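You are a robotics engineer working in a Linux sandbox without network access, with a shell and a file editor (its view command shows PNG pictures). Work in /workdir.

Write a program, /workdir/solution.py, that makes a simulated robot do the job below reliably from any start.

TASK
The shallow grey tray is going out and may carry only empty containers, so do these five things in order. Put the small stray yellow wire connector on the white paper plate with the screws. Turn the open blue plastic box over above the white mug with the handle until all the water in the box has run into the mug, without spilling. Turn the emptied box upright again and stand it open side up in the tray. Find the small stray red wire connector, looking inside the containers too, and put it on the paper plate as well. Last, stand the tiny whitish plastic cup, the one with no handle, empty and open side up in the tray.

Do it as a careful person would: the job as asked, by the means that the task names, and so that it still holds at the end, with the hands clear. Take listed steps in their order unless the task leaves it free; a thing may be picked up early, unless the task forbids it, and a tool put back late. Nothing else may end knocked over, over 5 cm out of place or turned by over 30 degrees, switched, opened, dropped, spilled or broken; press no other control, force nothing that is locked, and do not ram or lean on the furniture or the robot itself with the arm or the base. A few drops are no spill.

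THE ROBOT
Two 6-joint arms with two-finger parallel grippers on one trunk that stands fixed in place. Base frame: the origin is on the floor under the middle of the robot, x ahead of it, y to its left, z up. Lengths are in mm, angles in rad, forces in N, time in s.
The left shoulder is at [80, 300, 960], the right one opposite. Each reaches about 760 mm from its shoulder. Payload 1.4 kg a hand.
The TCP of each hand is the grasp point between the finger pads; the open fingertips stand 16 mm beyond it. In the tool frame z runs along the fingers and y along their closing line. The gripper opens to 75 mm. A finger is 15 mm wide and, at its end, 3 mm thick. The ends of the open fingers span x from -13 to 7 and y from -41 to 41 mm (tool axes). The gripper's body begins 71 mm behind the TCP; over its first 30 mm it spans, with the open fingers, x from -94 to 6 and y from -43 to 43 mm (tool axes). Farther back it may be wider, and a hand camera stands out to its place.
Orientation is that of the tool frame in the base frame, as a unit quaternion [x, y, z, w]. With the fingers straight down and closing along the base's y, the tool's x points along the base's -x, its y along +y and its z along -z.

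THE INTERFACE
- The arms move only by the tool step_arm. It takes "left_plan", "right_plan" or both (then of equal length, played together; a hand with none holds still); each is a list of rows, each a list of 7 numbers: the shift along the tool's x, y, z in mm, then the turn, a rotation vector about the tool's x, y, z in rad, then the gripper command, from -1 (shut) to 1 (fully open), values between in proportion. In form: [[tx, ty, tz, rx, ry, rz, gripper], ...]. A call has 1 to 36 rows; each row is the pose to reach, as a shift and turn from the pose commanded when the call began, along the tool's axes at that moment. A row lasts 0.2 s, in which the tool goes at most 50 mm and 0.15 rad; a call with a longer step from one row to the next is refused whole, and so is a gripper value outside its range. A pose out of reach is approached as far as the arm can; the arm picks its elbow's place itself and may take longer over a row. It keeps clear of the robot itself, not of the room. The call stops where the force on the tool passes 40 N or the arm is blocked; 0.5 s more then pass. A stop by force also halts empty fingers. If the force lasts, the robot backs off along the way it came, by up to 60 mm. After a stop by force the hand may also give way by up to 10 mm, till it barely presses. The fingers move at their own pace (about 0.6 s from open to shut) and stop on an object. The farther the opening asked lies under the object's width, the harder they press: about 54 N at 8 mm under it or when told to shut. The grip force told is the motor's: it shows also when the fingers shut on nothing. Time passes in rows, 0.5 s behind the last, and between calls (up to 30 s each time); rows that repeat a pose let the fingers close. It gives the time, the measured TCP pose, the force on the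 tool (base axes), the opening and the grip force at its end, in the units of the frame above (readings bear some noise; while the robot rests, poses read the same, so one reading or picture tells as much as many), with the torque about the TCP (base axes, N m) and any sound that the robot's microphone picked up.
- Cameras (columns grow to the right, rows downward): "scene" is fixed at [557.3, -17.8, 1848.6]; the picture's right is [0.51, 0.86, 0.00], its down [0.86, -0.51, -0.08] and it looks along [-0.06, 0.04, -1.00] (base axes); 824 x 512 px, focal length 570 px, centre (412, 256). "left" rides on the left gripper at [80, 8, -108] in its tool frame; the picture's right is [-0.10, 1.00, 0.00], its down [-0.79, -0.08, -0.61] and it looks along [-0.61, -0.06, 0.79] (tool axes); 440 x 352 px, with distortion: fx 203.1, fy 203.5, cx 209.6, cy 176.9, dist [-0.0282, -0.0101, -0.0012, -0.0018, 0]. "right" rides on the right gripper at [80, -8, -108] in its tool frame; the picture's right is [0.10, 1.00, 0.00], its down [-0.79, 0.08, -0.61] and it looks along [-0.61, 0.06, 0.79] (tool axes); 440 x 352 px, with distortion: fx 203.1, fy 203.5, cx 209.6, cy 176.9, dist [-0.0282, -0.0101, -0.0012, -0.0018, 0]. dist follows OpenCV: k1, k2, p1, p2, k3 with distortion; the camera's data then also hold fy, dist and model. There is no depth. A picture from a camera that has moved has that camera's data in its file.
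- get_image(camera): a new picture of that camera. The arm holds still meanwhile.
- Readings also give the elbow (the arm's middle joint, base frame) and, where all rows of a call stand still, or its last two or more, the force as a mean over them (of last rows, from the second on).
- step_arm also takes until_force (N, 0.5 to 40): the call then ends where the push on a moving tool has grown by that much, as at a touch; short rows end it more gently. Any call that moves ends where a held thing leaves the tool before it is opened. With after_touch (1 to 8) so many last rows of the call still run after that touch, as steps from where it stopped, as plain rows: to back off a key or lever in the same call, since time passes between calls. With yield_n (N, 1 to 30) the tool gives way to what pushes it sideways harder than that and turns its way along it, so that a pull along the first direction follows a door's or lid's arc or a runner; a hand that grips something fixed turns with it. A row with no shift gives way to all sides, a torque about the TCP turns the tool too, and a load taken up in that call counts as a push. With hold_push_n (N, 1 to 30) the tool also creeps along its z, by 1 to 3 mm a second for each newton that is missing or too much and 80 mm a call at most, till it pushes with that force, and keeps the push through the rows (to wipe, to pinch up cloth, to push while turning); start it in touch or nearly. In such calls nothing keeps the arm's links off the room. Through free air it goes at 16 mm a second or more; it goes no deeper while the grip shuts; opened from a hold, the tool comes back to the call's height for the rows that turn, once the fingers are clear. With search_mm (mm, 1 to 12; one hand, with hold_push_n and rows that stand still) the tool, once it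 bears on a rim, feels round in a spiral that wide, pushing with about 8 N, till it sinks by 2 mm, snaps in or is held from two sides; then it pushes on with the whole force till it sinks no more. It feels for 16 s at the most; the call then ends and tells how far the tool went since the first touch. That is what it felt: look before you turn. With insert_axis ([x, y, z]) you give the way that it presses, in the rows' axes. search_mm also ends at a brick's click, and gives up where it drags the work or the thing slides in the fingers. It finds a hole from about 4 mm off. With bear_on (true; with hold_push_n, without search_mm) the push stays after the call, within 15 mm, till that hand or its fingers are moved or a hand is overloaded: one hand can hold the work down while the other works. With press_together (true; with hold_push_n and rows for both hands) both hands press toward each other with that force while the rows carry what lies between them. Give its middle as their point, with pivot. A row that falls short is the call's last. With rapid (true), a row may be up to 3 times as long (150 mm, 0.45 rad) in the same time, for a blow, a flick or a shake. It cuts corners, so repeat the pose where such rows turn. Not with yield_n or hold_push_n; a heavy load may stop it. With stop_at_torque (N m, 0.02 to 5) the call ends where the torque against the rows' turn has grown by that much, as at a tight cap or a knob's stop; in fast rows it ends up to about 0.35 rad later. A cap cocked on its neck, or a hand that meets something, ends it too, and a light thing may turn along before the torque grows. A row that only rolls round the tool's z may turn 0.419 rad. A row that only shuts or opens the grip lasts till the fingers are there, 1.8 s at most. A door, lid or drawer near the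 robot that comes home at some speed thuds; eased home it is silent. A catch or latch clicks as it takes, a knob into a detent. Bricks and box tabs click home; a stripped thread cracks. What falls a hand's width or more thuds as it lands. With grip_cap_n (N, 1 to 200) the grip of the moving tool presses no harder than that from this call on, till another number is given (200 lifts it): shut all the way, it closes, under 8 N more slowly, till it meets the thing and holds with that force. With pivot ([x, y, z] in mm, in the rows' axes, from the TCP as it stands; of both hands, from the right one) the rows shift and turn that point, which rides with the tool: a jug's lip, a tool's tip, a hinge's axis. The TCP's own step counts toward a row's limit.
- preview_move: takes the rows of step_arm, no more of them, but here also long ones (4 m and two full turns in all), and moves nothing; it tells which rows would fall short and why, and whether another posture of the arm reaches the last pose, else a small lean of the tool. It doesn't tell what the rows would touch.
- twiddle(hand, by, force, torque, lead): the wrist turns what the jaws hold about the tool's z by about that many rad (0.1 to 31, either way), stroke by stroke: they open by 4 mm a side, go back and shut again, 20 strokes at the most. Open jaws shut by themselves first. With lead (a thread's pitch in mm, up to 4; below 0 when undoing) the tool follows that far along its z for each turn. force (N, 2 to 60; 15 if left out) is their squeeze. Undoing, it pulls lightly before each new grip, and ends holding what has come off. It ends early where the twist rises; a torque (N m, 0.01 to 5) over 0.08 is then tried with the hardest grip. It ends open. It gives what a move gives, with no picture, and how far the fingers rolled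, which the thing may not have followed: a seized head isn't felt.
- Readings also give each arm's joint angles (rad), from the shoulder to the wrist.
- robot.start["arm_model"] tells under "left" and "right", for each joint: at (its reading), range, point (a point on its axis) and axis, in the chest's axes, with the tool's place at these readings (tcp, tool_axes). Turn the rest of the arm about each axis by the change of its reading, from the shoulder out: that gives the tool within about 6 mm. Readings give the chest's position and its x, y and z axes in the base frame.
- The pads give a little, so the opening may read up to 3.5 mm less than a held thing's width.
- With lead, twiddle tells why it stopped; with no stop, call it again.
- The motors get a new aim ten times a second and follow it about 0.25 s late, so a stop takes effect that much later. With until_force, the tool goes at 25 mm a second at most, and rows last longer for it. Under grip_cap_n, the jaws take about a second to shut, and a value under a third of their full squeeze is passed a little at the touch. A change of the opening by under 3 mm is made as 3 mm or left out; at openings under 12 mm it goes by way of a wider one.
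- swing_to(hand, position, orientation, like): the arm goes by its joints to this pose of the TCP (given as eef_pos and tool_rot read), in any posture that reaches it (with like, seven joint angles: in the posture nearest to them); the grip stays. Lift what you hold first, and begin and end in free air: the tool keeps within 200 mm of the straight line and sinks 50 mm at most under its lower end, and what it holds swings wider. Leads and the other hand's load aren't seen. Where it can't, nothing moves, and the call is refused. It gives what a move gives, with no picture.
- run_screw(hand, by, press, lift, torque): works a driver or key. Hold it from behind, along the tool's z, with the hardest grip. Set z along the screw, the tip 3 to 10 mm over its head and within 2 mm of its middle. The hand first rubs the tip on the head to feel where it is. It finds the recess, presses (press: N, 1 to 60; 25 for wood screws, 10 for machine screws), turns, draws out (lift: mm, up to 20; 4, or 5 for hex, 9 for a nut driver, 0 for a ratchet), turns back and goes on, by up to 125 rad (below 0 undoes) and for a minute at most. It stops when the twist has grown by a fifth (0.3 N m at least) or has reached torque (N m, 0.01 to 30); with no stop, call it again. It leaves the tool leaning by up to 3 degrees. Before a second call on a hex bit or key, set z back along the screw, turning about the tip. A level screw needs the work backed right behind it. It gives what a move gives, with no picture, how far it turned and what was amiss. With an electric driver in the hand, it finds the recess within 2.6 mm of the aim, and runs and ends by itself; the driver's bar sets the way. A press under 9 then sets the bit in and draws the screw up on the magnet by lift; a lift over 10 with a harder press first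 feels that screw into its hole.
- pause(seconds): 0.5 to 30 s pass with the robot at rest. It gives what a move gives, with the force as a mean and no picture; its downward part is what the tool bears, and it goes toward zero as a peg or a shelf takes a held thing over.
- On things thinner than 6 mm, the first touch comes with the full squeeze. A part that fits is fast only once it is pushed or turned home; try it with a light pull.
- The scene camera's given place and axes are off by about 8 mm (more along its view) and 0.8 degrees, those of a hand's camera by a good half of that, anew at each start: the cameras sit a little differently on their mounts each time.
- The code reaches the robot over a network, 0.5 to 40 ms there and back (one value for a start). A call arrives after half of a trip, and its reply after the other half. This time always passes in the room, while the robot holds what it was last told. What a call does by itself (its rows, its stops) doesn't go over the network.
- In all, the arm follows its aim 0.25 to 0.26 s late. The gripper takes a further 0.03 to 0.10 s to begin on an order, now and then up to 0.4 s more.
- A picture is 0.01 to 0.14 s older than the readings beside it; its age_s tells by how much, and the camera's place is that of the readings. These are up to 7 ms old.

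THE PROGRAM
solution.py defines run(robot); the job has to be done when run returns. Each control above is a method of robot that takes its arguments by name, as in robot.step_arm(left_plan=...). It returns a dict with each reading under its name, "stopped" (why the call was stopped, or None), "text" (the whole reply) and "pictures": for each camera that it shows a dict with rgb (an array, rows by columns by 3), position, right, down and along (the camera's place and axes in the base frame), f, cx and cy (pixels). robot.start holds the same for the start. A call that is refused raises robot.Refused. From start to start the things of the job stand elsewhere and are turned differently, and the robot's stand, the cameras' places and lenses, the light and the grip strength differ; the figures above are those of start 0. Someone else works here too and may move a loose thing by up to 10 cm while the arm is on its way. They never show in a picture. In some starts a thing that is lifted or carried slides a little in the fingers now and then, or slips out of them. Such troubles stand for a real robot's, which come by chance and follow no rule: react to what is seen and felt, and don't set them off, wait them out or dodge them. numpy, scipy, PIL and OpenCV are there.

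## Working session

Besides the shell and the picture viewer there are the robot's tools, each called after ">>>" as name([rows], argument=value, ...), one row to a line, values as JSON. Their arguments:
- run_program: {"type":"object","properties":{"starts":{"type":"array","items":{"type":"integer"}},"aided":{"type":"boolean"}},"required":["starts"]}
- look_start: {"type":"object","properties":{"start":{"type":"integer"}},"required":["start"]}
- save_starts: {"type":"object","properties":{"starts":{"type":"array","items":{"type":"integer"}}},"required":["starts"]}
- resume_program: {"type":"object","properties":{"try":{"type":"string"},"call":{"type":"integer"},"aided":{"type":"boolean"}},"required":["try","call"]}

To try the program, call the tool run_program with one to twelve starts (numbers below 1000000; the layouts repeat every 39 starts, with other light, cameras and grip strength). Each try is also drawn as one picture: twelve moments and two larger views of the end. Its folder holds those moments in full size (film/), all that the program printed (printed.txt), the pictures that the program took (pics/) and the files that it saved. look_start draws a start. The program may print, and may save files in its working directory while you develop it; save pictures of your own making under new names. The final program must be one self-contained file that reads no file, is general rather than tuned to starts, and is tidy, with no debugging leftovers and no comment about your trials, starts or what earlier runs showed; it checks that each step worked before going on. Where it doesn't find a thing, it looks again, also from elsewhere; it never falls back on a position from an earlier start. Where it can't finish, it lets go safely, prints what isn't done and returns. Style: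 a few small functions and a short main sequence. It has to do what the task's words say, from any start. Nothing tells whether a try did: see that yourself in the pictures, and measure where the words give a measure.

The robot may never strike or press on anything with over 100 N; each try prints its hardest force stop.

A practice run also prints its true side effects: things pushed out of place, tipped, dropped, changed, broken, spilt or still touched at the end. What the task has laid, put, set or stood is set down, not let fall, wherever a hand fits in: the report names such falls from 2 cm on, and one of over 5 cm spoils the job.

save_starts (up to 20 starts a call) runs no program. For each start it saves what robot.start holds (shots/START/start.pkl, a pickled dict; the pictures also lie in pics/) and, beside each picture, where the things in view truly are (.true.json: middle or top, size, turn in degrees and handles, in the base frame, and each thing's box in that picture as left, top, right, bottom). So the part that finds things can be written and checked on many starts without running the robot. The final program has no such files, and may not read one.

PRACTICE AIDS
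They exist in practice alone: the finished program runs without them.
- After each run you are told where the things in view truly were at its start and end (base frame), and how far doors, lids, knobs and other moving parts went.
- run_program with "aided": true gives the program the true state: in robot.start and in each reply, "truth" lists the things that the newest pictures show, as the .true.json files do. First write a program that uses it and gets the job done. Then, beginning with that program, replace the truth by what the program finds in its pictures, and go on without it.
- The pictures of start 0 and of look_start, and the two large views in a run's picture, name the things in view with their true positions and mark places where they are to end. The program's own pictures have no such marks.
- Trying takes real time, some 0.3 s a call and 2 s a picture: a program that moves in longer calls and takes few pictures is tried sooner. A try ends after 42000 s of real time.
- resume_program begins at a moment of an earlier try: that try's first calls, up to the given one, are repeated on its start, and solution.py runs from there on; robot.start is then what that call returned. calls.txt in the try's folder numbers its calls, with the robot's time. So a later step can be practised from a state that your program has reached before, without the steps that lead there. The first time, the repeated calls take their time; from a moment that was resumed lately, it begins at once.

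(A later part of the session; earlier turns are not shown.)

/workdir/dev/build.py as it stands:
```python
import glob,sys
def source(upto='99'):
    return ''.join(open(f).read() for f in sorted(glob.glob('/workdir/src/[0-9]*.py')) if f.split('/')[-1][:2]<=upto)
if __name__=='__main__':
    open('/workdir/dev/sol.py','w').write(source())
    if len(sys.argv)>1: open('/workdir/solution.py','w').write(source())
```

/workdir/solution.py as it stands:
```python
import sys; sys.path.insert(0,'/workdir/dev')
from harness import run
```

```bash
cd /workdir; rm -f dev/MODE; cd dev; python3 build.py x; cd ..; wc solution.py; sed -n 1,420p solution.py
```

```text
 1389  9093 70606 solution.py
"""Readies the grey tray: both stray connectors go on the paper plate, the box's water into the mug, and the
empty box and cup upright into the tray.

The program surveys the bench from above, does the first step that the survey does not show as done, and surveys
again. Close to the work, the hands' cameras tell where hand and things truly are. Lengths are in mm, angles in rad,
and poses are 4x4 matrices in the base frame.
"""
import copy
from collections import namedtuple

import cv2
import numpy as np
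from scipy.optimize import least_squares
from scipy.spatial.transform import Rotation

BENCH = 747.0                       # height of the bench top
UP = np.array([0.0, 0.0, 1.0])
RNG = np.random.default_rng(0)


class Failed(Exception):
    """A step did not work."""


# ---------------------------------------------------------------- geometry

def frame(place=(0, 0, 0), turn=None):
    """4x4 poses from places and rotation matrices; either may be a stack."""
    place, turn = np.asarray(place, float), np.eye(3) if turn is None else turn
    pose = np.zeros(np.broadcast_shapes(place.shape[:-1], turn.shape[:-2]) + (4, 4))
    pose[..., :3, :3], pose[..., :3, 3], pose[..., 3, 3] = turn, place, 1
    return pose


def spin(vector):
    """Rotation matrices from rotation vectors."""
    vector = np.asarray(vector, float)
    return Rotation.from_rotvec(vector.reshape(-1, 3)).as_matrix().reshape(vector.shape + (3,))


def about(axis, angle):
    return spin(np.multiply.outer(angle, np.eye(3)['xyz'.index(axis)]))


def rotvec(matrix):
    return Rotation.from_matrix(matrix.reshape(-1, 3, 3)).as_rotvec().reshape(matrix.shape[:-1])


def inv(pose):
    return np.linalg.inv(pose)


def norm(vector):
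    return np.linalg.norm(vector, axis=-1)


def unit(vector):
    return vector / (norm(vector)[..., None] + 1e-9)


def apply(pose, points):
    """Points (n, 3) carried by one pose or by a stack of poses."""
    return points @ np.swapaxes(pose[..., :3, :3], -1, -2) + pose[..., None, :3, 3]


def nudged(pose, change):
    """The pose shifted by change[:3] and turned about its own origin by change[3:], in base axes."""
    change = np.asarray(change, float)
    return frame(pose[..., :3, 3] + change[..., :3], spin(change[..., 3:]) @ pose[..., :3, :3])


def gap(pose, goal):
    """The change that nudges pose onto goal."""
    turn = rotvec(goal[..., :3, :3] @ np.swapaxes(pose[..., :3, :3], -1, -2))
    return np.concatenate([goal[..., :3, 3] - pose[..., :3, 3], turn], -1)


def shifted(pose, shift):
    return frame(pose[..., :3, 3] + shift, pose[..., :3, :3])


def between(start, goal, share):
    """Poses on the straight way from start to goal."""
    return nudged(start, np.multiply.outer(share, gap(start, goal)))


def heading(pose):
    return np.arctan2(pose[..., 1, 0], pose[..., 0, 0])


class Shape:
    """An upright solid: a rectangle (half sides a, b) rounded by a radius that goes from foot to top."""

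    def __init__(self, a, b, foot, top, height, wall=0.0, floor=None):
        self.a, self.b, self.foot, self.top, self.height = a, b, foot, top, height
        self.wall, self.floor = wall, floor
        self.reach = np.hypot(a, b) + max(foot, top)

    def ring(self, z, inset=0.0, count=64):
        """Evenly spaced points of the outline at height z, and their outward normals."""
        angle = np.linspace(0, 2 * np.pi, 81) + 0.01
        normal = np.c_[np.cos(angle), np.sin(angle)]
        core = np.sign(normal) * [self.a, self.b]
        run = np.r_[0, np.cumsum(norm(np.diff(core + self.top * normal, axis=0)))]
        at = np.linspace(0, run[-1], count, endpoint=False)
        core, normal = (np.c_[np.interp(at, run, v[:, 0]), np.interp(at, run, v[:, 1])] for v in (core, normal))
        normal = unit(normal)
        return np.c_[core + (self.radius(z) - inset) * normal, np.full(count, z)], np.c_[normal, np.zeros(count)]

    def radius(self, z):
        return self.foot + (self.top - self.foot) * np.clip(z / self.height, 0, 1)

    def beside(self, p):
        """Level distance of points from the outer wall, negative inside."""
        x, y = np.abs(p[..., 0]) - self.a, np.abs(p[..., 1]) - self.b
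        core = np.hypot(np.maximum(x, 0), np.maximum(y, 0)) + np.minimum(np.maximum(x, y), 0)
        return core - self.radius(p[..., 2])

    def distance(self, p, hollow=True):
        """Distance of points from the solid, or from its wall and floor if it is a container."""
        side, over = self.beside(p), p[..., 2] - self.height
        if hollow and self.floor is not None:
            floor = np.maximum(side, p[..., 2] - self.floor)
            side = np.maximum(side, -side - self.wall)
            return np.minimum(floor, np.hypot(np.maximum(side, 0), np.maximum(over, 0)))
        return np.hypot(np.maximum(side, 0), np.maximum(over, 0)) + np.minimum(np.maximum(side, over), 0)

    def skin(self, count=24, levels=4):
        return np.concatenate([self.ring(z, count=count)[0] for z in np.linspace(0, self.height, levels)])

    def edges(self, eye):
        """Points and tangents of the edges that show from eye (all in the shape's own frame)."""
        density = 2 if norm(eye) < 190 else 1
        count = int(np.clip(1.5 * self.reach * density, 40, 160))
        (top, normal), foot = self.ring(self.height, count=count), self.ring(0, count=count)[0]
        tangent, rise = np.cross(UP, normal), top - foot
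        front = np.sum(np.cross(tangent, rise) * (eye - foot), 1) > 0
        rim = np.ones(count, bool) if eye[2] > self.height else front
        parts = [(top[rim], tangent[rim]), (foot[front][::3 - density], tangent[front][::3 - density])]
        if self.wall and eye[2] > self.height:
            parts.append((self.ring(self.height, self.wall, count)[0], tangent))
        along = np.linspace(0.1, 0.9, int(self.height * density / 5))[:, None]
        for i in np.flatnonzero(front != np.roll(front, 1)):
            i = i if front[i] else i - 1
            parts.append((foot[i] + along * rise[i], np.tile(unit(rise[i]), (len(along), 1))))
        return [np.concatenate(part) for part in zip(*parts)]


CONNECTOR = Shape(0, 0, 6.6, 3.7, 26)
SHAPES = {
    'tray': Shape(88, 58, 11.6, 11.6, 40, wall=2, floor=4),
    'plate': Shape(0, 0, 85, 117.7, 19, floor=4),
    'box': Shape(43.5, 24.5, 4, 4, 70, wall=2.5, floor=3),
    'mug': Shape(0, 0, 39, 39, 95, wall=4, floor=6),
    'handle': Shape(14, 0, 7, 7, 82),
    'cup': Shape(0, 0, 19, 28, 31, wall=0.8, floor=4),
    'can': Shape(0, 0, 33, 33, 122),
    'yellow': CONNECTOR,
    'red': CONNECTOR,
}
CONNECTORS = ('yellow', 'red')
GOALS = {'yellow': 'plate', 'box': 'tray', 'red': 'plate', 'cup': 'tray'}       # what goes where, in the order of the job


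def without(things, *names):
    return {name: pose for name, pose in things.items() if name not in names}


def within(base, name, pose, margin=0):
    """Whether a pose lies over the floor of the container that stands at base."""
    return SHAPES[name].beside((pose[:3, 3] - base[:3, 3]) @ base[:3, :3]) < -margin


# ---------------------------------------------------------------- pictures

def sample(image, uv):
    """Interpolated values of an image at any array of pixel places; zero outside."""
    flat = uv.reshape(-1, 2).astype(np.float32)
    grid = np.concatenate([flat, np.zeros((-len(flat) % 512, 2), np.float32)]).reshape(-1, 512, 2)
    values = cv2.remap(image, grid, None, cv2.INTER_LINEAR) if len(flat) else image[:0]
    return values.reshape((-1,) + image.shape[2:])[:len(flat)].reshape(uv.shape[:-1] + image.shape[2:])


def blur(image, sigma):
    return cv2.GaussianBlur(image.astype(np.float32), (0, 0), sigma)


def edge_field(rgb, sigma):
    """Edge strength (0 to 1) times the cosine and sine of twice the edge's normal direction."""
    image = blur(np.sqrt(rgb.astype(np.float32) + 4), sigma)
    gx, gy = (cv2.Sobel(image, -1, *order) * (0.5 + sigma) / 8 for order in ((1, 0), (0, 1)))
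    field = np.dstack([(gx * gx - gy * gy).sum(2), 2 * (gx * gy).sum(2)])
    strength = np.sqrt(norm(field))[..., None] + 1e-6
    return (field / strength / (strength + 1.2)).astype(np.float32)


def doubled(tangent):
    """The direction of a tangent in the picture, in the terms of edge_field."""
    x, y = unit(tangent).T
    return np.c_[y * y - x * x, -2 * x * y].astype(np.float32)


class View:
    """A picture with its camera. `free` marks the pixels that the robot's own hand does not cover."""

    def __init__(self, picture):
        axes = np.array([picture['right'], picture['down'], picture['along']]).T
        self.pose = frame(picture['position'], spin(rotvec(axes)))
        self.rgb = np.asarray(picture['rgb'])
        self.focal = np.array([picture['f'], picture.get('fy', picture['f'])])
        self.centre = np.array([picture['cx'], picture['cy']]) - 0.5
        self.dist = np.asarray(picture.get('dist', np.zeros(5)), float)
        self.free = np.ones(self.rgb.shape[:2], np.float32)
        self.fields = {}

    @property
    def eye(self):
        return self.pose[:3, 3]

    def project(self, points):
        local = (points - self.eye) @ self.pose[:3, :3]
        x, y = (local[..., i] / np.maximum(local[..., 2], 1) for i in (0, 1))
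        k1, k2, p1, p2, k3 = self.dist
        r = np.minimum(x * x + y * y, 3)
        uv = np.stack([x * k + 2 * p1 * x * y + p2 * (r + 2 * x * x), y * k + p1 * (r + 2 * y * y) + 2 * p2 * x * y], -1)
        return np.clip(uv * self.focal + self.centre, -2000, 2000)

    def rays(self, uv):
        flat = ((uv - self.centre) / self.focal).reshape(-1, 1, 2)
        flat = cv2.undistortPoints(flat, np.eye(3), self.dist).reshape(uv.shape)
        return np.concatenate([flat, np.ones(uv.shape[:-1] + (1,))], -1) @ self.pose[:3, :3].T

    def at_height(self, uv, z):
        rays = self.rays(np.asarray(uv, float))
        return self.eye + rays * ((z - self.eye[2]) / np.minimum(rays[..., 2:], -0.02))

    def shows(self, points):
        return sample(self.free, self.project(points)) > 0.99

    def edges(self, sigma):
        if sigma not in self.fields:
            self.fields[sigma] = edge_field(self.rgb, sigma)
        return self.fields[sigma]

    def only(self, tint):
        """A copy in which all that lacks a tint is plain grey."""
        view = copy.copy(self)
        view.rgb, view.fields = 150 + (self.rgb - 150.0) * tint[..., None], {}
        return view

    def cover(self, points, margin=4, mask=None):
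        """Takes the picture of a convex body out of the free pixels, or out of another mask."""
        points = points[(points - self.eye) @ self.pose[:3, 2] > 5]
        if len(points):
            hull, mask = cv2.convexHull(np.round(self.project(points)).astype(np.int32)), self.free if mask is None else mask
            cv2.fillConvexPoly(mask, hull, 0)
            cv2.polylines(mask, [hull], True, 0, 2 * margin + 1)

    def uncovered(self, things, margin=2):
        """The free pixels that show none of these things."""
        mask = self.free.copy()
        for name, pose in things.items():
            self.cover(apply(pose, SHAPES[name].skin(levels=2)), margin, mask)
        return mask


def hidden(points, eye, things):
    """Which points lie behind one of the things, seen from eye."""
    result = np.zeros(len(points), bool)
    for name, pose in things.items():
        shape = SHAPES[name]
        local, target = apply(inv(pose), points), apply(inv(pose), eye[None])[0]
        way = unit(target - local)
        nearest = np.sum(([0, 0, shape.height / 2] - local) * way, 1)
        steps = np.maximum(nearest[:, None] + np.linspace(-1, 1, 15) * np.hypot(shape.reach, shape.height / 2), 0)
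        inside = shape.distance(local[:, None] + steps[..., None] * way[:, None], hollow=False).min(1) < 0
        at_rim = local + way * (shape.height - local[:, 2:]) / np.maximum(way[:, 2:], 0.01)
        result |= np.where(shape.distance(local, hollow=False) > 1.5, inside, shape.beside(at_rim) > 2)
    return result


def outline(view, name, pose, others):
    """Points and tangents of the edges of a thing that this view should show."""
    points, tangents = SHAPES[name].edges(apply(inv(pose), view.eye[None])[0])
    points, tangents = apply(pose, points), tangents @ pose[:3, :3].T
    keep = view.shows(points) & ~hidden(points, view.eye, {n: p for n, p in others.items() if n != name})
    return points[keep], tangents[keep]


def flow(view, points, pivot):
    """Pixel motion of points (n, 2, 6) for a shift and a turn about pivot."""
    moves = [np.broadcast_to(e, points.shape) for e in np.eye(3)] + [np.cross(e, points - pivot) for e in np.eye(3)]
    here = view.project(points)
    return np.stack([(view.project(points + 1e-3 * move) - here) * 1e3 for move in moves], -1)


class EdgeCue:
    """Scores small rigid motions of model edges by how well they then lie on the picture's edges."""

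    def __init__(self, view, points, tangents, pivot):
        self.view, self.uv, self.flow = view, view.project(points), flow(view, points, pivot)
        step = view.project(points + tangents) - self.uv
        self.direction, self.weight = doubled(step), np.clip(norm(step), 0.15, 1).astype(np.float32)

    def matches(self, changes, scale):
        uv = self.uv + (changes @ self.flow.reshape(-1, 6).T).reshape(len(changes), -1, 2)
        field = sample(self.view.edges(max(scale, 0.8)), uv)
        return np.maximum(field[..., 0] * self.direction[:, 0] + field[..., 1] * self.direction[:, 1], 0)

    def score(self, changes, scale):
        return self.matches(changes, scale) @ self.weight

    def quality(self, change):
        """The match (0 to 1) of the edges of that direction which match worst."""
        matches, angle = self.matches(change[None], 1.0)[0], np.arange(8) * np.pi / 4
        weights = self.weight * np.maximum(np.c_[np.cos(angle), np.sin(angle)] @ self.direction.T, 0)
        return np.min((weights @ matches + 4 * np.average(matches, weights=self.weight)) / (weights.sum(1) + 4))


def align(cues, spread, scales):
    """The rigid motion (shift, turn) that suits the cues best, by annealing from coarse to fine pixel scales.

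    spread is the standard deviation that each of the six parts is expected to have.
    """
    spread = np.asarray(spread, float)
    motion = np.concatenate([cue.flow for cue in cues]).reshape(-1, 6) * spread
    stiffness = motion.T @ motion / max(len(motion), 1)
    best = np.zeros((1, 6))
    trials = RNG.normal(size=(int(150 * scales[0] ** 2), 6))
    for scale in np.repeat(scales, 3):
        trials = np.concatenate([best, trials])
        scores = sum(cue.score(trials * spread, scale) for cue in cues) - 0.25 * np.sum(trials ** 2, 1)
        best = trials[np.argsort(-scores)[:int(4 + 10 * scale)]]
        steps = np.linalg.cholesky(np.linalg.inv(4 * np.eye(6) + 9 * stiffness / scale ** 2))
        trials = best[RNG.integers(len(best), size=200)] + RNG.normal(size=(200, 6)) @ steps.T
    return best[:3].mean(0) * spread


def refine(view, name, pose, others, spread, scales=(2.5, 1.5, 0.8, 0.4)):
    """Moves a thing onto its edges in the picture. Gives the new pose and the match (None if too little can show)."""
    match, spread = 0.0, np.array(spread) * [1, 1, 1, 1, 1, SHAPES[name].a > 0 or spread[3] > 0]
    for part in (scales[:-1], scales[-2:]):
        points, tangents = outline(view, name, pose, others)
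        if len(points) < 20:
            return pose, None
        cue = EdgeCue(view, points, tangents, pose[:3, 3])
        change = align([cue], spread, part)
        pose, match = nudged(pose, change), cue.quality(change)
    return pose, match


def grain(rgb):
    """The fine pattern of a picture, free of its brightness and colour cast."""
    image = np.log(rgb.astype(np.float32) + 20)
    return blur(image, 1.2) - blur(image, 4)


class GroundCue:
    """Scores small rigid motions of the bench by how well its pattern, known from above, lies in a hand picture."""
    HALF = 8

    def __init__(self, view, ground, things, pivot, reach):
        half, self.reach = self.HALF, reach
        height, width = view.free.shape
        points = view.at_height(np.dstack(np.meshgrid(np.arange(0, width, 4), np.arange(0, height, 4))) + 1.5, BENCH)
        points = cv2.resize(points, (width, height))
        uv = ground.project(points).astype(np.float32)
        usable = view.uncovered(things, 0) * cv2.remap(ground.free, uv, None, cv2.INTER_NEAREST)
        usable *= norm(points - view.eye) < min(3.2 * (view.eye[2] - BENCH), 650)
        usable = cv2.erode(usable, np.ones((2 * half + 3,) * 2), borderValue=0)
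        expected, seen = grain(cv2.remap(ground.rgb, uv, None, cv2.INTER_LINEAR)), grain(view.rgb)
        texture = np.sqrt(cv2.blur((expected ** 2).mean(2), (2 * half + 1,) * 2)) * usable
        cells = [(v, u) for v in range(0, height, 11) for u in range(0, width, 11) if texture[v, u] > 0.004]
        cells = np.array(cells, int).reshape(-1, 2)[RNG.permutation(len(cells))[:140]]
        seen = cv2.copyMakeBorder(seen, *[half + reach] * 4, cv2.BORDER_CONSTANT)
        size = 2 * (half + reach) + 1
        self.maps = np.zeros((max(len(cells), 1), 2 * reach + 1, 2 * reach + 1), np.float32)
        for i, (v, u) in enumerate(cells):
            patch = expected[v - half:v + half + 1, u - half:u + half + 1]
            self.maps[i] = cv2.matchTemplate(seen[v:v + size, u:u + size], patch, cv2.TM_CCOEFF_NORMED)
        self.maps = np.maximum(self.maps.reshape(-1, 2 * reach + 1), 0) ** 3
        self.flow = flow(view, points[cells[:, 0], cells[:, 1]], pivot)
        self.origin = np.c_[np.zeros(len(cells)), np.arange(len(cells)) * (2 * reach + 1)] + reach
        self.blurred = {}

    def score(self, changes, scale):
        if scale not in self.blurred:
            self.blurred[scale] = blur(self.maps, 0.7 * scale) * max(scale, 1) ** 0.5 if scale > 1 else self.maps
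        moves = (changes @ self.flow.reshape(-1, 6).T).reshape(len(changes), -1, 2)
        return 2.5 * sample(self.blurred[scale], self.origin + np.clip(moves, -self.reach, self.reach)).sum(1)


def track(view, ground, things, pivot, doubt):
    """Corrects the pose of a hand picture's camera, off by about doubt (mm), from the bench and the things on it.

    Gives the evidence for the new pose.
    """
    spread = doubt * np.repeat([1, 0.0042], 3)
    for reach, scales in ((min(int(4.5 * doubt), 64), (5, 3, 2, 1.2)[doubt < 5:]), (6, (1.2, 0.6, 0.3))):
        edges = [outline(view, name, pose, things) for name, pose in things.items() if SHAPES[name].floor]
        cues = [EdgeCue(view, *[np.concatenate(part) for part in zip(*edges)], pivot),
                GroundCue(view, ground, things, pivot, reach)]
        change = align(cues, spread, scales)
        view.pose = inv(nudged(frame(pivot), change) @ frame(-pivot)) @ view.pose
    peak = sum(cue.score(change[None], 0.8)[0] for cue in cues)
    around = change + RNG.normal(size=(60, 6)) * [4, 4, 4, 0.02, 0.02, 0.02]
    return peak - np.median(sum(cue.score(around, 0.8) for cue in cues))


# ---------------------------------------------------------------- finding things

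CELL = 2.0
GRID = np.dstack(np.meshgrid(np.arange(200, 790, CELL), np.arange(-440, 500, CELL)))
LID = Shape(0, 0, 31.8, 31.8, 122, wall=9.6)     # the rings round the can's lid
LOOKS = {       # the outline from above, a colour, and the band inside the rim that has this colour
    'plate': (SHAPES['plate'], 'pale', (4, 50)), 'tray': (SHAPES['tray'], 'grey', (4, 30)),
    'box': (SHAPES['box'], 'blue', (1, 5)), 'mug': (SHAPES['mug'], 'neutral', (1, 30)),
    'cup': (SHAPES['cup'], 'pale', (2, 10)), 'can': (LID, 'bench', (-5, 2))}
```

```bash
cd /workdir; sed -n 420,800p solution.py
```

```text
def ramp(value, low, high):
    return np.clip((value - low) / (high - low), 0, 1)


def tints(rgb, white):
    """How much (0 to 1) each pixel has each of the colours that matter."""
    r, g, b = np.moveaxis(np.log((rgb + 10.0) / (white + 10.0)).astype(np.float32), -1, 0)
    neutral = ramp(r - b, 0.2, 0.08) * ramp(b - r, 0.5, 0.3)
    wood = ramp(r - b, 0.08, 0.18) * ramp(r, -0.45, -0.25) * ramp(r - g, 0.55, 0.35)
    return {'neutral': neutral, 'pale': neutral * ramp(g, -0.6, -0.3), 'grey': neutral * ramp(g, -0.2, -0.4),
            'blue': ramp(b - r, 0.35, 0.7), 'fiery': ramp(r - g, 0.4, 0.8), 'red': ramp(r - g, 0.4, 0.8) * ramp(g - b, 0.35, 0.2),
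            'yellow': ramp(g - b, 0.25, 0.7) * ramp(r - g, 0.6, 0.4) * ramp(r - g, -0.1, 0),
            'bench': np.maximum(wood, ramp(g, -0.3, -0.1))}


def grid_at(height):
    return np.dstack([GRID, np.full(GRID.shape[:2], BENCH + height)])


def mean_over(image, kernel, weight=1.0):
    return cv2.filter2D(image, -1, kernel * weight / kernel.sum())


def likelihood(name, things):
    """Weights for the grid's cells: where a thing stood, it most likely still stands."""
    return 1 + (norm(GRID - things[name][:2, 3]) < 8) if name in things else 1


def search(view, name, colours, things):
    """The likeliest pose of a container in a picture, where no other thing stands, and its score."""
    shape, colour, (near, deep) = LOOKS[name]
    uv = view.project(grid_at(shape.height))
    field, tint = edge_field(sample(view.rgb, uv), 0.6 if name == 'can' else 0.9), sample(colours[colour], uv)
    others = [n for n in things if n != name and n in LOOKS and name != GOALS.get(n) and n != GOALS.get(name)]
    room = sample(view.uncovered({n: things[n] for n in others}), uv) * likelihood(name, things)
    half = int(shape.reach / CELL) + 6
    x, y = np.meshgrid(*[np.arange(-half, half + 1) * CELL] * 2)
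    found = []
    for angle in np.radians(np.arange(0, 180, 6) if shape.a else [0]):
        side = shape.beside(np.dstack([x, y, np.full_like(x, shape.height)]) @ about('z', angle))
        down, right = np.gradient(side / CELL)
        rim = np.exp(-((side + shape.wall / 2) / (1.2 + shape.wall / 2)) ** 2)
        arcs = [rim] if shape.a else [rim * (np.cos(np.arctan2(y, x) - k * np.pi / 4) > 0.9) for k in range(8)]
        score = np.array([mean_over(field[..., 0], arc, right ** 2 - down ** 2) + mean_over(field[..., 1], arc, 2 * right * down)
                          for arc in arcs])
        score = score.mean(0) - 0.7 * score.std(0)
        if name == 'cup':                                           # unlike the can's lid, it has no rings and can hold things
            score *= ramp(mean_over(norm(field), (side > 4) & (side < 9)), 0.6, 0.2)
            score *= 1 + 1.5 * ramp(mean_over(sample(colours['red'], uv), side < -14), 0, 0.15)
        score *= mean_over(tint, (-side > near) & (-side < deep)) * room
        at = np.unravel_index(score.argmax(), score.shape)
        found.append((score[at], frame([*GRID[at], BENCH], about('z', angle))))
    return max(found, key=lambda entry: entry[0])


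def find_handle(view, mug, colours):
    """The pose of the mug's handle: the pale bar that stands out from it and has an end."""
    poses = frame(mug[:3, 3], about('z', np.radians(np.arange(0, 360, 3)))) @ frame([56, 0, 0])
    ridge = np.array([[-11, 0, 79], [-5, 0, 80], [1, 0, 79], [7, 0, 76], [12, 0, 71]])
    end = np.array([[17, 0, 66], [19, 0, 58], [20, 0, 50], [21, 0, 42]])

    def edge(points, along):
        uv = view.project(apply(poses, points))
        direction = doubled(view.project(apply(poses, points + along))[:, 0] - uv[:, 0])[:, None]
        return np.maximum(np.sum(sample(view.edges(0.8), uv) * direction, -1), 0.05)

    sides = np.prod([edge(ridge + [0, y, 0], [1, 0, 0]).mean(1) for y in (-7, 7)], 0)
    left, body, right = (sample(colours['pale'], view.project(apply(poses, ridge + [0, y, 0]))).mean(1) for y in (-14, 0, 14))
    return poses[np.argmax(sides * (edge(end, [0, 1, 0]).max(1) + 0.1) * (ramp(body, 0.7, 0.97) + 0.03) * (3.5 - left - right))]


def find_screws(view, plate):
    """Points of the plate's floor, in its own frame, that are darker than their surroundings."""
    floor = np.c_[np.mgrid[-74:75:3, -74:75:3].reshape(2, -1).T, np.full(2500, 8)]
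    floor, green = floor[norm(floor[:, :2]) < 74], view.rgb[..., 1].astype(np.float32) + 1
    shade = green / cv2.morphologyEx(green, cv2.MORPH_CLOSE, np.ones((9, 9)))
    return floor[sample(shade, view.project(apply(plate, floor))) < 0.7]


def find_spot(view, name, colours, things):
    """Where a connector's colour is strongest as a small spot of its own, after that strength."""
    uv = view.project(grid_at(15))
    usable = view.uncovered({n: p for n, p in things.items() if n == 'can'})
    tint, around = (sample(colours[colour] * usable, uv) for colour in (name, 'fiery' if name == 'red' else name))
    score = blur(tint, 4 / CELL) - 1.5 * np.maximum(blur(around, 14 / CELL) - 0.15, 0)
    at = np.unravel_index(np.argmax(score * likelihood(name, things)), score.shape)
    return score[at], frame([*GRID[at], BENCH])


def holders(pose, things):
    """The names of the containers in or on which a pose lies."""
    return [name for name, base in things.items() if SHAPES[name].floor and within(base, name, pose, -8)]


def grounded(pose, things):
    """The pose at the height of what lies under it."""
    return shifted(pose, (BENCH + sum(SHAPES[name].floor for name in holders(pose, things)) - pose[2, 3]) * UP)


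def fit_connector(view, tint, pose, things):
    """Fits a connector's silhouette, standing or lying, to its colour near a pose in a hand picture.

    Gives the new pose, the match (None if too little of it can show), and whether it lies.
    """
    free = view.uncovered({n: p for n, p in things.items() if n == 'can'})
    for name in set(holders(pose, things)) - {'plate'}:
        walls = np.ones_like(free)
        view.cover(apply(things[name], SHAPES[name].ring(SHAPES[name].height, 1.5)[0]), 0, walls)
        free *= 1 - walls
    shifts = np.c_[np.mgrid[-14:14.1:0.7, -14:14.1:0.7].reshape(2, -1).T, np.zeros(41 * 41)]
    middle, uv = view.project(pose[:3, 3] + 8 * UP), view.project(pose[:3, 3] + 8 * UP + shifts)
    turns = about('z', np.radians(np.arange(0, 360, 10)))
    rests, fits = [np.eye(4), *(frame(turn=turns) @ frame([-12, 0, 6], about('y', np.pi / 2)))], []
    for rest in rests:
        body = view.project(apply(rest, CONNECTOR.skin(levels=2)) + pose[:3, 3]) - middle + 45
        stamp = cv2.fillConvexPoly(np.zeros((91, 91), np.float32), cv2.convexHull(np.round(body).astype(np.int32)), 1)
        coloured, shown = (sample(cv2.filter2D(image, -1, stamp), uv) for image in (tint * free, free))
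        score = (2 * coloured - shown) * (0.85 if fits else 1) * (1 - (norm(shifts) / 45) ** 2)
        at = score.argmax()
        fits.append((score[at], len(fits), shifts[at], coloured[at] / (shown[at] + 1), shown[len(shown) // 2] / stamp.sum()))
    _, index, shift, match, _ = max(fits, key=lambda entry: entry[0])
    turn, shown, away = turns[index - 1] if index else pose[:3, :3], fits[0][-1], unit((pose[:3, 3] - view.eye) * [1, 1, 0])
    if not index and abs(shift @ away) < 10:                        # with its foot hidden, its distance shows poorly
        shift = shift - away * (shift @ away) * ramp(shown, 1, 0.85)
    return frame(pose[:3, 3] + shift, turn), match if shown > 0.35 else None, index > 0


SLIDE = np.array([1, 1, 0, 0, 0, 0.02])     # the spread of a thing that stands on the bench, per mm of doubt
WIDE = (5, 3, 1.5, 0.8, 0.4)                # pixel scales for a thing that may be well off


class Bench:
    """What is known of the bench: where the things stand, and how its top looks from above.

    `unseen` names the things that the last survey missed, `lying` the connectors that lie on their sides, `restless`
    the things that `watch` has told of. `pours` and `turns` count what has been done with the box. `due` counts down
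    the attempts to set each thing down by hand, which are made even if it has fallen into its place.
    """

    def __init__(self, robot):
        self.robot, self.things, self.pours, self.turns = robot, {}, 0, 0
        self.unseen, self.lying, self.restless, self.due = set(), set(), set(), dict.fromkeys(GOALS, 5)
        view = View(robot.get_image(camera='scene')['pictures']['scene'])
        plate = search(view, 'plate', tints(view.rgb, np.percentile(view.rgb, 95, (0, 1))), {})[1]
        self.white = np.median(sample(view.rgb, view.project(apply(plate, SHAPES['plate'].ring(19, 10)[0]))), 0)
        rise = refine(view, 'plate', plate, {}, [3, 3, 20, 0, 0, 0])[0][2, 3] - BENCH
        view.pose = shifted(view.pose, -rise * UP)                  # the plate's known size gives the camera's height
        for name in LOOKS:
            self.find(view, name)
        colours = tints(view.rgb, self.white)
        top = cv2.morphologyEx((colours['bench'] > 0.5).astype(np.uint8), cv2.MORPH_OPEN, np.ones((7, 7)))
        glove = cv2.morphologyEx((colours['fiery'] > 0.3).astype(np.uint8), cv2.MORPH_OPEN, np.ones((3, 3)))
        self.ground, self.top = view, np.maximum(top, 1 - view.uncovered(self.things, 8))
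        view.free = (cv2.dilate(top, np.ones((15, 15))) > cv2.dilate(glove, np.ones((5, 5)))) * view.uncovered(self.things)

    def from_above(self, arms):
        view = View(self.robot.get_image(camera='scene')['pictures']['scene'])
        view.pose = self.ground.pose
        for arm in arms:
            arm.mask(view)
        return view

    def survey(self, arms):
        """Finds anew, from above, all the things that the arms do not hold."""
        self.view, held = self.from_above(arms), [arm.load for arm in arms]
        self.unseen = {name for name in (*LOOKS, *CONNECTORS) if name not in held and not self.find(self.view, name)}

    def sameness(self, view, name):
        """How much (0 to 1) of a container's pattern at the last survey is still there; None if too little shows."""
        region = self.view.free - self.view.uncovered({name: self.things[name]})
        then, now = (grain(picture.rgb)[region > 0] for picture in (self.view, view))
        shown = view.free[region > 0][:, None] * then
        return np.sum(shown * now) / np.sum(shown * then) if np.sum(shown * then) > 0.25 * np.sum(then * then) else None

    def watch(self, arm):
        """Fails if a container that shows from above, beside this arm, has left its place since the last survey."""
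        view = self.from_above([arm])
        for name in set(LOOKS) & set(self.things) - self.unseen - self.restless:
            sameness = self.sameness(view, name)
            if sameness is not None and sameness < 0.45:
                self.restless.add(name)
                raise Failed(f'the {name} seems to have moved')

    def find(self, view, name):
        """Searches the whole bench for a thing in one picture. Gives whether it is there."""
        colours, others = tints(view.rgb, self.white), without(self.things, name, *CONNECTORS)
        score, pose = (find_spot if name in CONNECTORS else search)(view, name, colours, self.things)
        pose = grounded(pose, others) if name in GOALS else pose
        if name in CONNECTORS:
            if score < 0.3:
                return False
            if name in self.lying and name in self.things and norm(gap(pose, self.things[name])[:2]) < 7:
                return True
            self.lying.discard(name)
        elif name == 'can':
            if score < 0.08:
                return False
        else:
            pose, match = refine(view, name, pose, others, (7 if name == 'mug' else 3) * SLIDE)
            if score < 0.02 or not match or match < 0.25:
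                return False
        self.things[name] = pose
        if name == 'mug':
            self.things['handle'] = find_handle(view, pose, colours)
        if name == 'plate':
            self.screws = find_screws(view, pose)
        return True

    def check(self, view, name):
        """Corrects a thing's pose from a hand picture; fails if the thing is not as it was thought to be."""
        old, lay = self.things[name], name in self.lying
        if name in CONNECTORS:
            pose, match, lies = fit_connector(view, ramp(tints(view.rgb, self.white)[name], 0.1, 0.5), old, self.things)
        else:
            (pose, match), lies = refine(view, name, old, self.things, 6 * SLIDE, WIDE), False
        if match is None:
            return
        if match < (0.45 if name in CONNECTORS else 0.22):
            raise Failed(f'the {name} is not where it was')
        self.things[name] = pose
        self.lying = self.lying - {name} | ({name} if lies else set())
        if lies != lay or norm(gap(old, pose)[:2]) > (12 if name in GOALS else 20) or abs(np.sin(gap(old, pose)[5])) > 0.4:
            raise Failed(f'the {name} has moved')

    def box_blueness(self):
        """How blue the middle of the box's floor looks from above; water makes it grey."""
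        middle = apply(self.things['box'], np.c_[np.mgrid[-20:21:4, -6:7:3].reshape(2, -1).T, np.full(55, 45)])
        return np.median(sample(tints(self.view.rgb, self.white)['blue'], self.view.project(middle)))


# ---------------------------------------------------------------- the hand's shape (tool frame)

OPEN = 75.0
FINGER = np.array([                 # z, x from, x to, thickness
    [15.4, -6.3, 5.6, 2.9], [5, -14.5, 6.3, 4.1], [-10, -25, 7.2, 5.6], [-25, -34, 8.1, 10], [-40, -41.6, 9.1, 15.4],
    [-58, -58, 10, 25], [-62, -90, 10, 26], [-72, -94, 10, 26], [-92, -94, 10, 15]])


def block(low, high):
    return np.array([[x, y, z] for x in (low[0], high[0]) for y in (low[1], high[1]) for z in (low[2], high[2])], float)


def finger_edges(width):
    """Points and tangents of the fingers' edges that the hand's own camera sees."""
    z, far, near, thick = FINGER[:5].T
    lines = [np.c_[far, 0 * z, z], np.c_[near, 0 * z, z], np.c_[near, thick, z]]
    lines.append(np.array([line[0] for line in lines]))
    lines = [(line + [0, width / 2, 0]) * [1, side, 1] for line in lines for side in (-1, 1)]
    points = np.concatenate([np.linspace(a, b, 8)[1:-1] for line in lines for a, b in zip(line, line[1:])])
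    return points, np.repeat(unit(np.concatenate([np.diff(line, axis=0) for line in lines])), 6, axis=0)


def cover_hand(view, tool, width):
    """Marks the pixels of a hand picture that show the hand itself."""
    for side in (-1, 1):
        for part in (FINGER[:4], FINGER[3:]):
            corners = [[x, side * (width / 2 + t), z] for z, *xs, thick in part for x in xs for t in (0, thick)]
            view.cover(apply(tool, np.array(corners)), margin=2)
    view.cover(apply(tool, block((-96, -width / 2 - 28, -92), (10, width / 2 + 28, -67))))
    view.cover(apply(tool, block((-96, -52, -150), (10, 52, -90))))


def hand_points(width):
    """Points all over the fingers, the gripper's body, the camera and the wrist."""
    z = np.array([15.4, 10, 4, -2, -8, -14, -21, -30, -40, -49, -58, -62, -72, -92])
    x0, x1, thick = (np.interp(-z, -FINGER[:, 0], FINGER[:, i]) for i in (1, 2, 3))
    points = [[x, side * (width / 2 + t), z[i]] for i in range(len(z)) for side in (-1, 1)
              for x in np.linspace(x0[i], x1[i], 2 + i // 4) for t in (0, thick[i])]
    points += [[x, y, -70] for x in (-94, -60, -27, 8) for y in (-30, -10, 10, 30)]
    points += [[x, y, -110] for x in (-94, -44, 6) for y in (-50, 50)]
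    points += [[-44 + 36 * np.cos(a), 36 * np.sin(a), z] for a in np.arange(6) * np.pi / 3 for z in (-145, -190)]
    points += [[x, 0, -132] for x in (20, 45)] + list(block((70, -20, -140), (106, 20, -104)))
    return np.array(points, float)


def find_mount(views, width):
    """Where a camera truly sits on its hand, from pictures of the fingers that are posed in the tool frame."""
    mount = views[0].pose
    for scales in ((3, 2, 1.2), (1.2, 0.6, 0.3)):
        for view in views:
            view.pose = mount
        cues = [EdgeCue(view, *finger_edges(width), np.zeros(3)) for view in views]
        mount = inv(nudged(np.eye(4), align(cues, [4, 4, 4, 0.008, 0.008, 0.008], scales))) @ mount
    return mount


# ---------------------------------------------------------------- the arm's joints

JOINTS = [0, 1, 3, 4, 5, 6]         # the readings hold a dummy at index 2
LEAST_BEND = 0.62                   # the hand's true place is unsteady when the elbow is any straighter
RESERVE = np.array([0.04, 0.04, 0.04, 0.03, 0.15, 0.04])    # of each joint's range, kept free at both ends


class Linkage:
    """Forward and inverse kinematics of one arm, from the model that the robot gives."""

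    def __init__(self, start, side):
        model = start['arm_model'][side]
        chest = frame(start['chest position'], np.array(start['chest axes']).T)
        self.zero, (low, high) = np.array(model['at'])[JOINTS], np.array(model['range'])[JOINTS].T
        self.low, self.high = low + RESERVE, high - RESERVE
        self.low[2] = LEAST_BEND
        self.points = apply(chest, np.array(model['point'])[JOINTS])
        self.axes = unit(np.array(model['axis'])[JOINTS] @ chest[:3, :3].T)
        self.tool = chest @ frame(model['tcp'], spin(rotvec(np.array(model['tool_axes']).T)))
        self.sign = np.sign(self.axes[0, 2])
        square = np.array([0, 0, np.pi / 2, 0, np.pi / 2, 0])       # upper arm upright, all the rest level
        tool, (base, shoulder, elbow, wrist, swivel, _) = self.forward(square, joints=True)
        self.base, self.offset = np.r_[base[:2], shoulder[2]], shoulder[0] - base[0]
        self.upper, self.fore, self.neck = elbow[2] - shoulder[2], norm((wrist - elbow)[[0, 2]]), swivel[0] - wrist[0]
        self.crook = np.arcsin((wrist[2] - elbow[2]) / self.fore)    # the elbow's angle when the arm is straight
        self.swivel = apply(inv(tool), np.array([[swivel[0], wrist[1], wrist[2]]]))[0]

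    def forward(self, q, joints=False):
        moved, places = np.eye(4), []
        for i, (point, axis) in enumerate(zip(self.points, self.axes)):
            places.append(apply(moved, point[None])[..., 0, :])
            turn = spin(np.multiply.outer(q[..., i] - self.zero[i], axis))
            moved = moved @ frame(point - turn @ point, turn)
        return (moved @ self.tool, places) if joints else moved @ self.tool

    def inverse(self, tool):
        """Joint angles for tool poses, elbow up. Out of reach, the elbow's angle is beyond its limit."""
        x, z = tool[..., :3, 0], tool[..., :3, 2]
        wrist = tool[..., :3, 3] + tool[..., :3, :3] @ self.swivel - self.base
        turn = np.arctan2(wrist[..., 1], wrist[..., 0])
        c, s = np.cos(turn), np.sin(turn)
        pitch = (np.arctan2(-z[..., 2], z[..., 0] * c + z[..., 1] * s) + 1.9) % (2 * np.pi) - 1.9
        yaw = np.arcsin(np.clip(z[..., 0] * s - z[..., 1] * c, -1, 1))
        out = np.hypot(wrist[..., 0], wrist[..., 1]) - self.offset - self.neck * np.cos(pitch)
        high = wrist[..., 2] + self.neck * np.sin(pitch)
        cos_bend = (out ** 2 + high ** 2 - self.upper ** 2 - self.fore ** 2) / (2 * self.upper * self.fore)
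        bend = np.arccos(np.clip(cos_bend, -1, 1))
        lift = np.arctan2(out, high) - np.arctan2(self.fore * np.sin(bend), self.upper + self.fore * np.cos(bend))
        elbow = bend + self.crook - np.maximum(cos_bend - 1, 0)
        under = np.stack([-np.sin(pitch) * c, -np.sin(pitch) * s, -np.cos(pitch)], -1)
        roll = np.arctan2(np.sum(np.cross(under, x) * z, -1), np.sum(under * x, -1))
        return np.stack([self.sign * turn, lift, elbow, pitch - lift - bend - self.crook + np.pi / 2,
                         np.pi / 2 + self.sign * yaw, self.sign * roll], -1)

    def slack(self, q):
        """How far (rad) the nearest joint is from its limit. For the elbow, 0.1 stands for 20 mm of spare reach."""
        under, bend = q - self.low, q[..., 2] - self.crook
        under[..., 2] = (bend * np.abs(bend) - (LEAST_BEND - self.crook) ** 2) / 3
        return np.minimum(under, self.high - q).min(-1)

    def bounded(self, q):
        """The joint angles within their limits. An elbow that is too straight bends so that the hand draws back in line."""
        more = np.clip(LEAST_BEND - q[..., 2:3], 0, LEAST_BEND - self.crook)
        return np.clip(q - more * [0, 0.5, 0, 0.5, 0, 0], self.low, self.high)


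class Drift:
    """Learns from the hand's pictures where the hand truly is at given joint readings.

    The model has an offset and a gain for each joint, a fixed change of pose, and a rest that is smooth in the joints.
    """
    MIDDLE = np.array([0, 0.4, 1.5, 0.8, 1.57, 0])
    PRIOR = np.r_[[0.03] * 6, [0.015] * 6, 9, 9, 4, [0.02] * 3]
    REST = np.array([1.5, 1.5, 1.5, 0.005, 0.005, 0.005])

    def __init__(self, link):
        self.link, self.terms = link, np.zeros(18)
        self.q, self.seen, self.weights = np.zeros((0, 6)), np.zeros((0, 4, 4)), np.zeros((0, 6))

    def likeness(self, q):
        return np.exp(-0.5 * np.sum((q[..., None, :] - self.q) ** 2, -1) / 0.35 ** 2)

    def trend(self, q, terms):
        return nudged(self.link.forward(q + terms[:6] + terms[6:12] * (q - self.MIDDLE)), terms[12:])

    def pose(self, q):
        return nudged(self.trend(q, self.terms), self.likeness(q) @ self.weights)

    def joints(self, pose, exact=True):
        """The joint readings at which the hand truly has these poses."""
        def undo(rest):
            q = self.link.inverse(nudged(pose, -self.terms[12:] - rest))
            return (q - self.terms[:6] + self.terms[6:12] * self.MIDDLE) / (1 + self.terms[6:12])
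```

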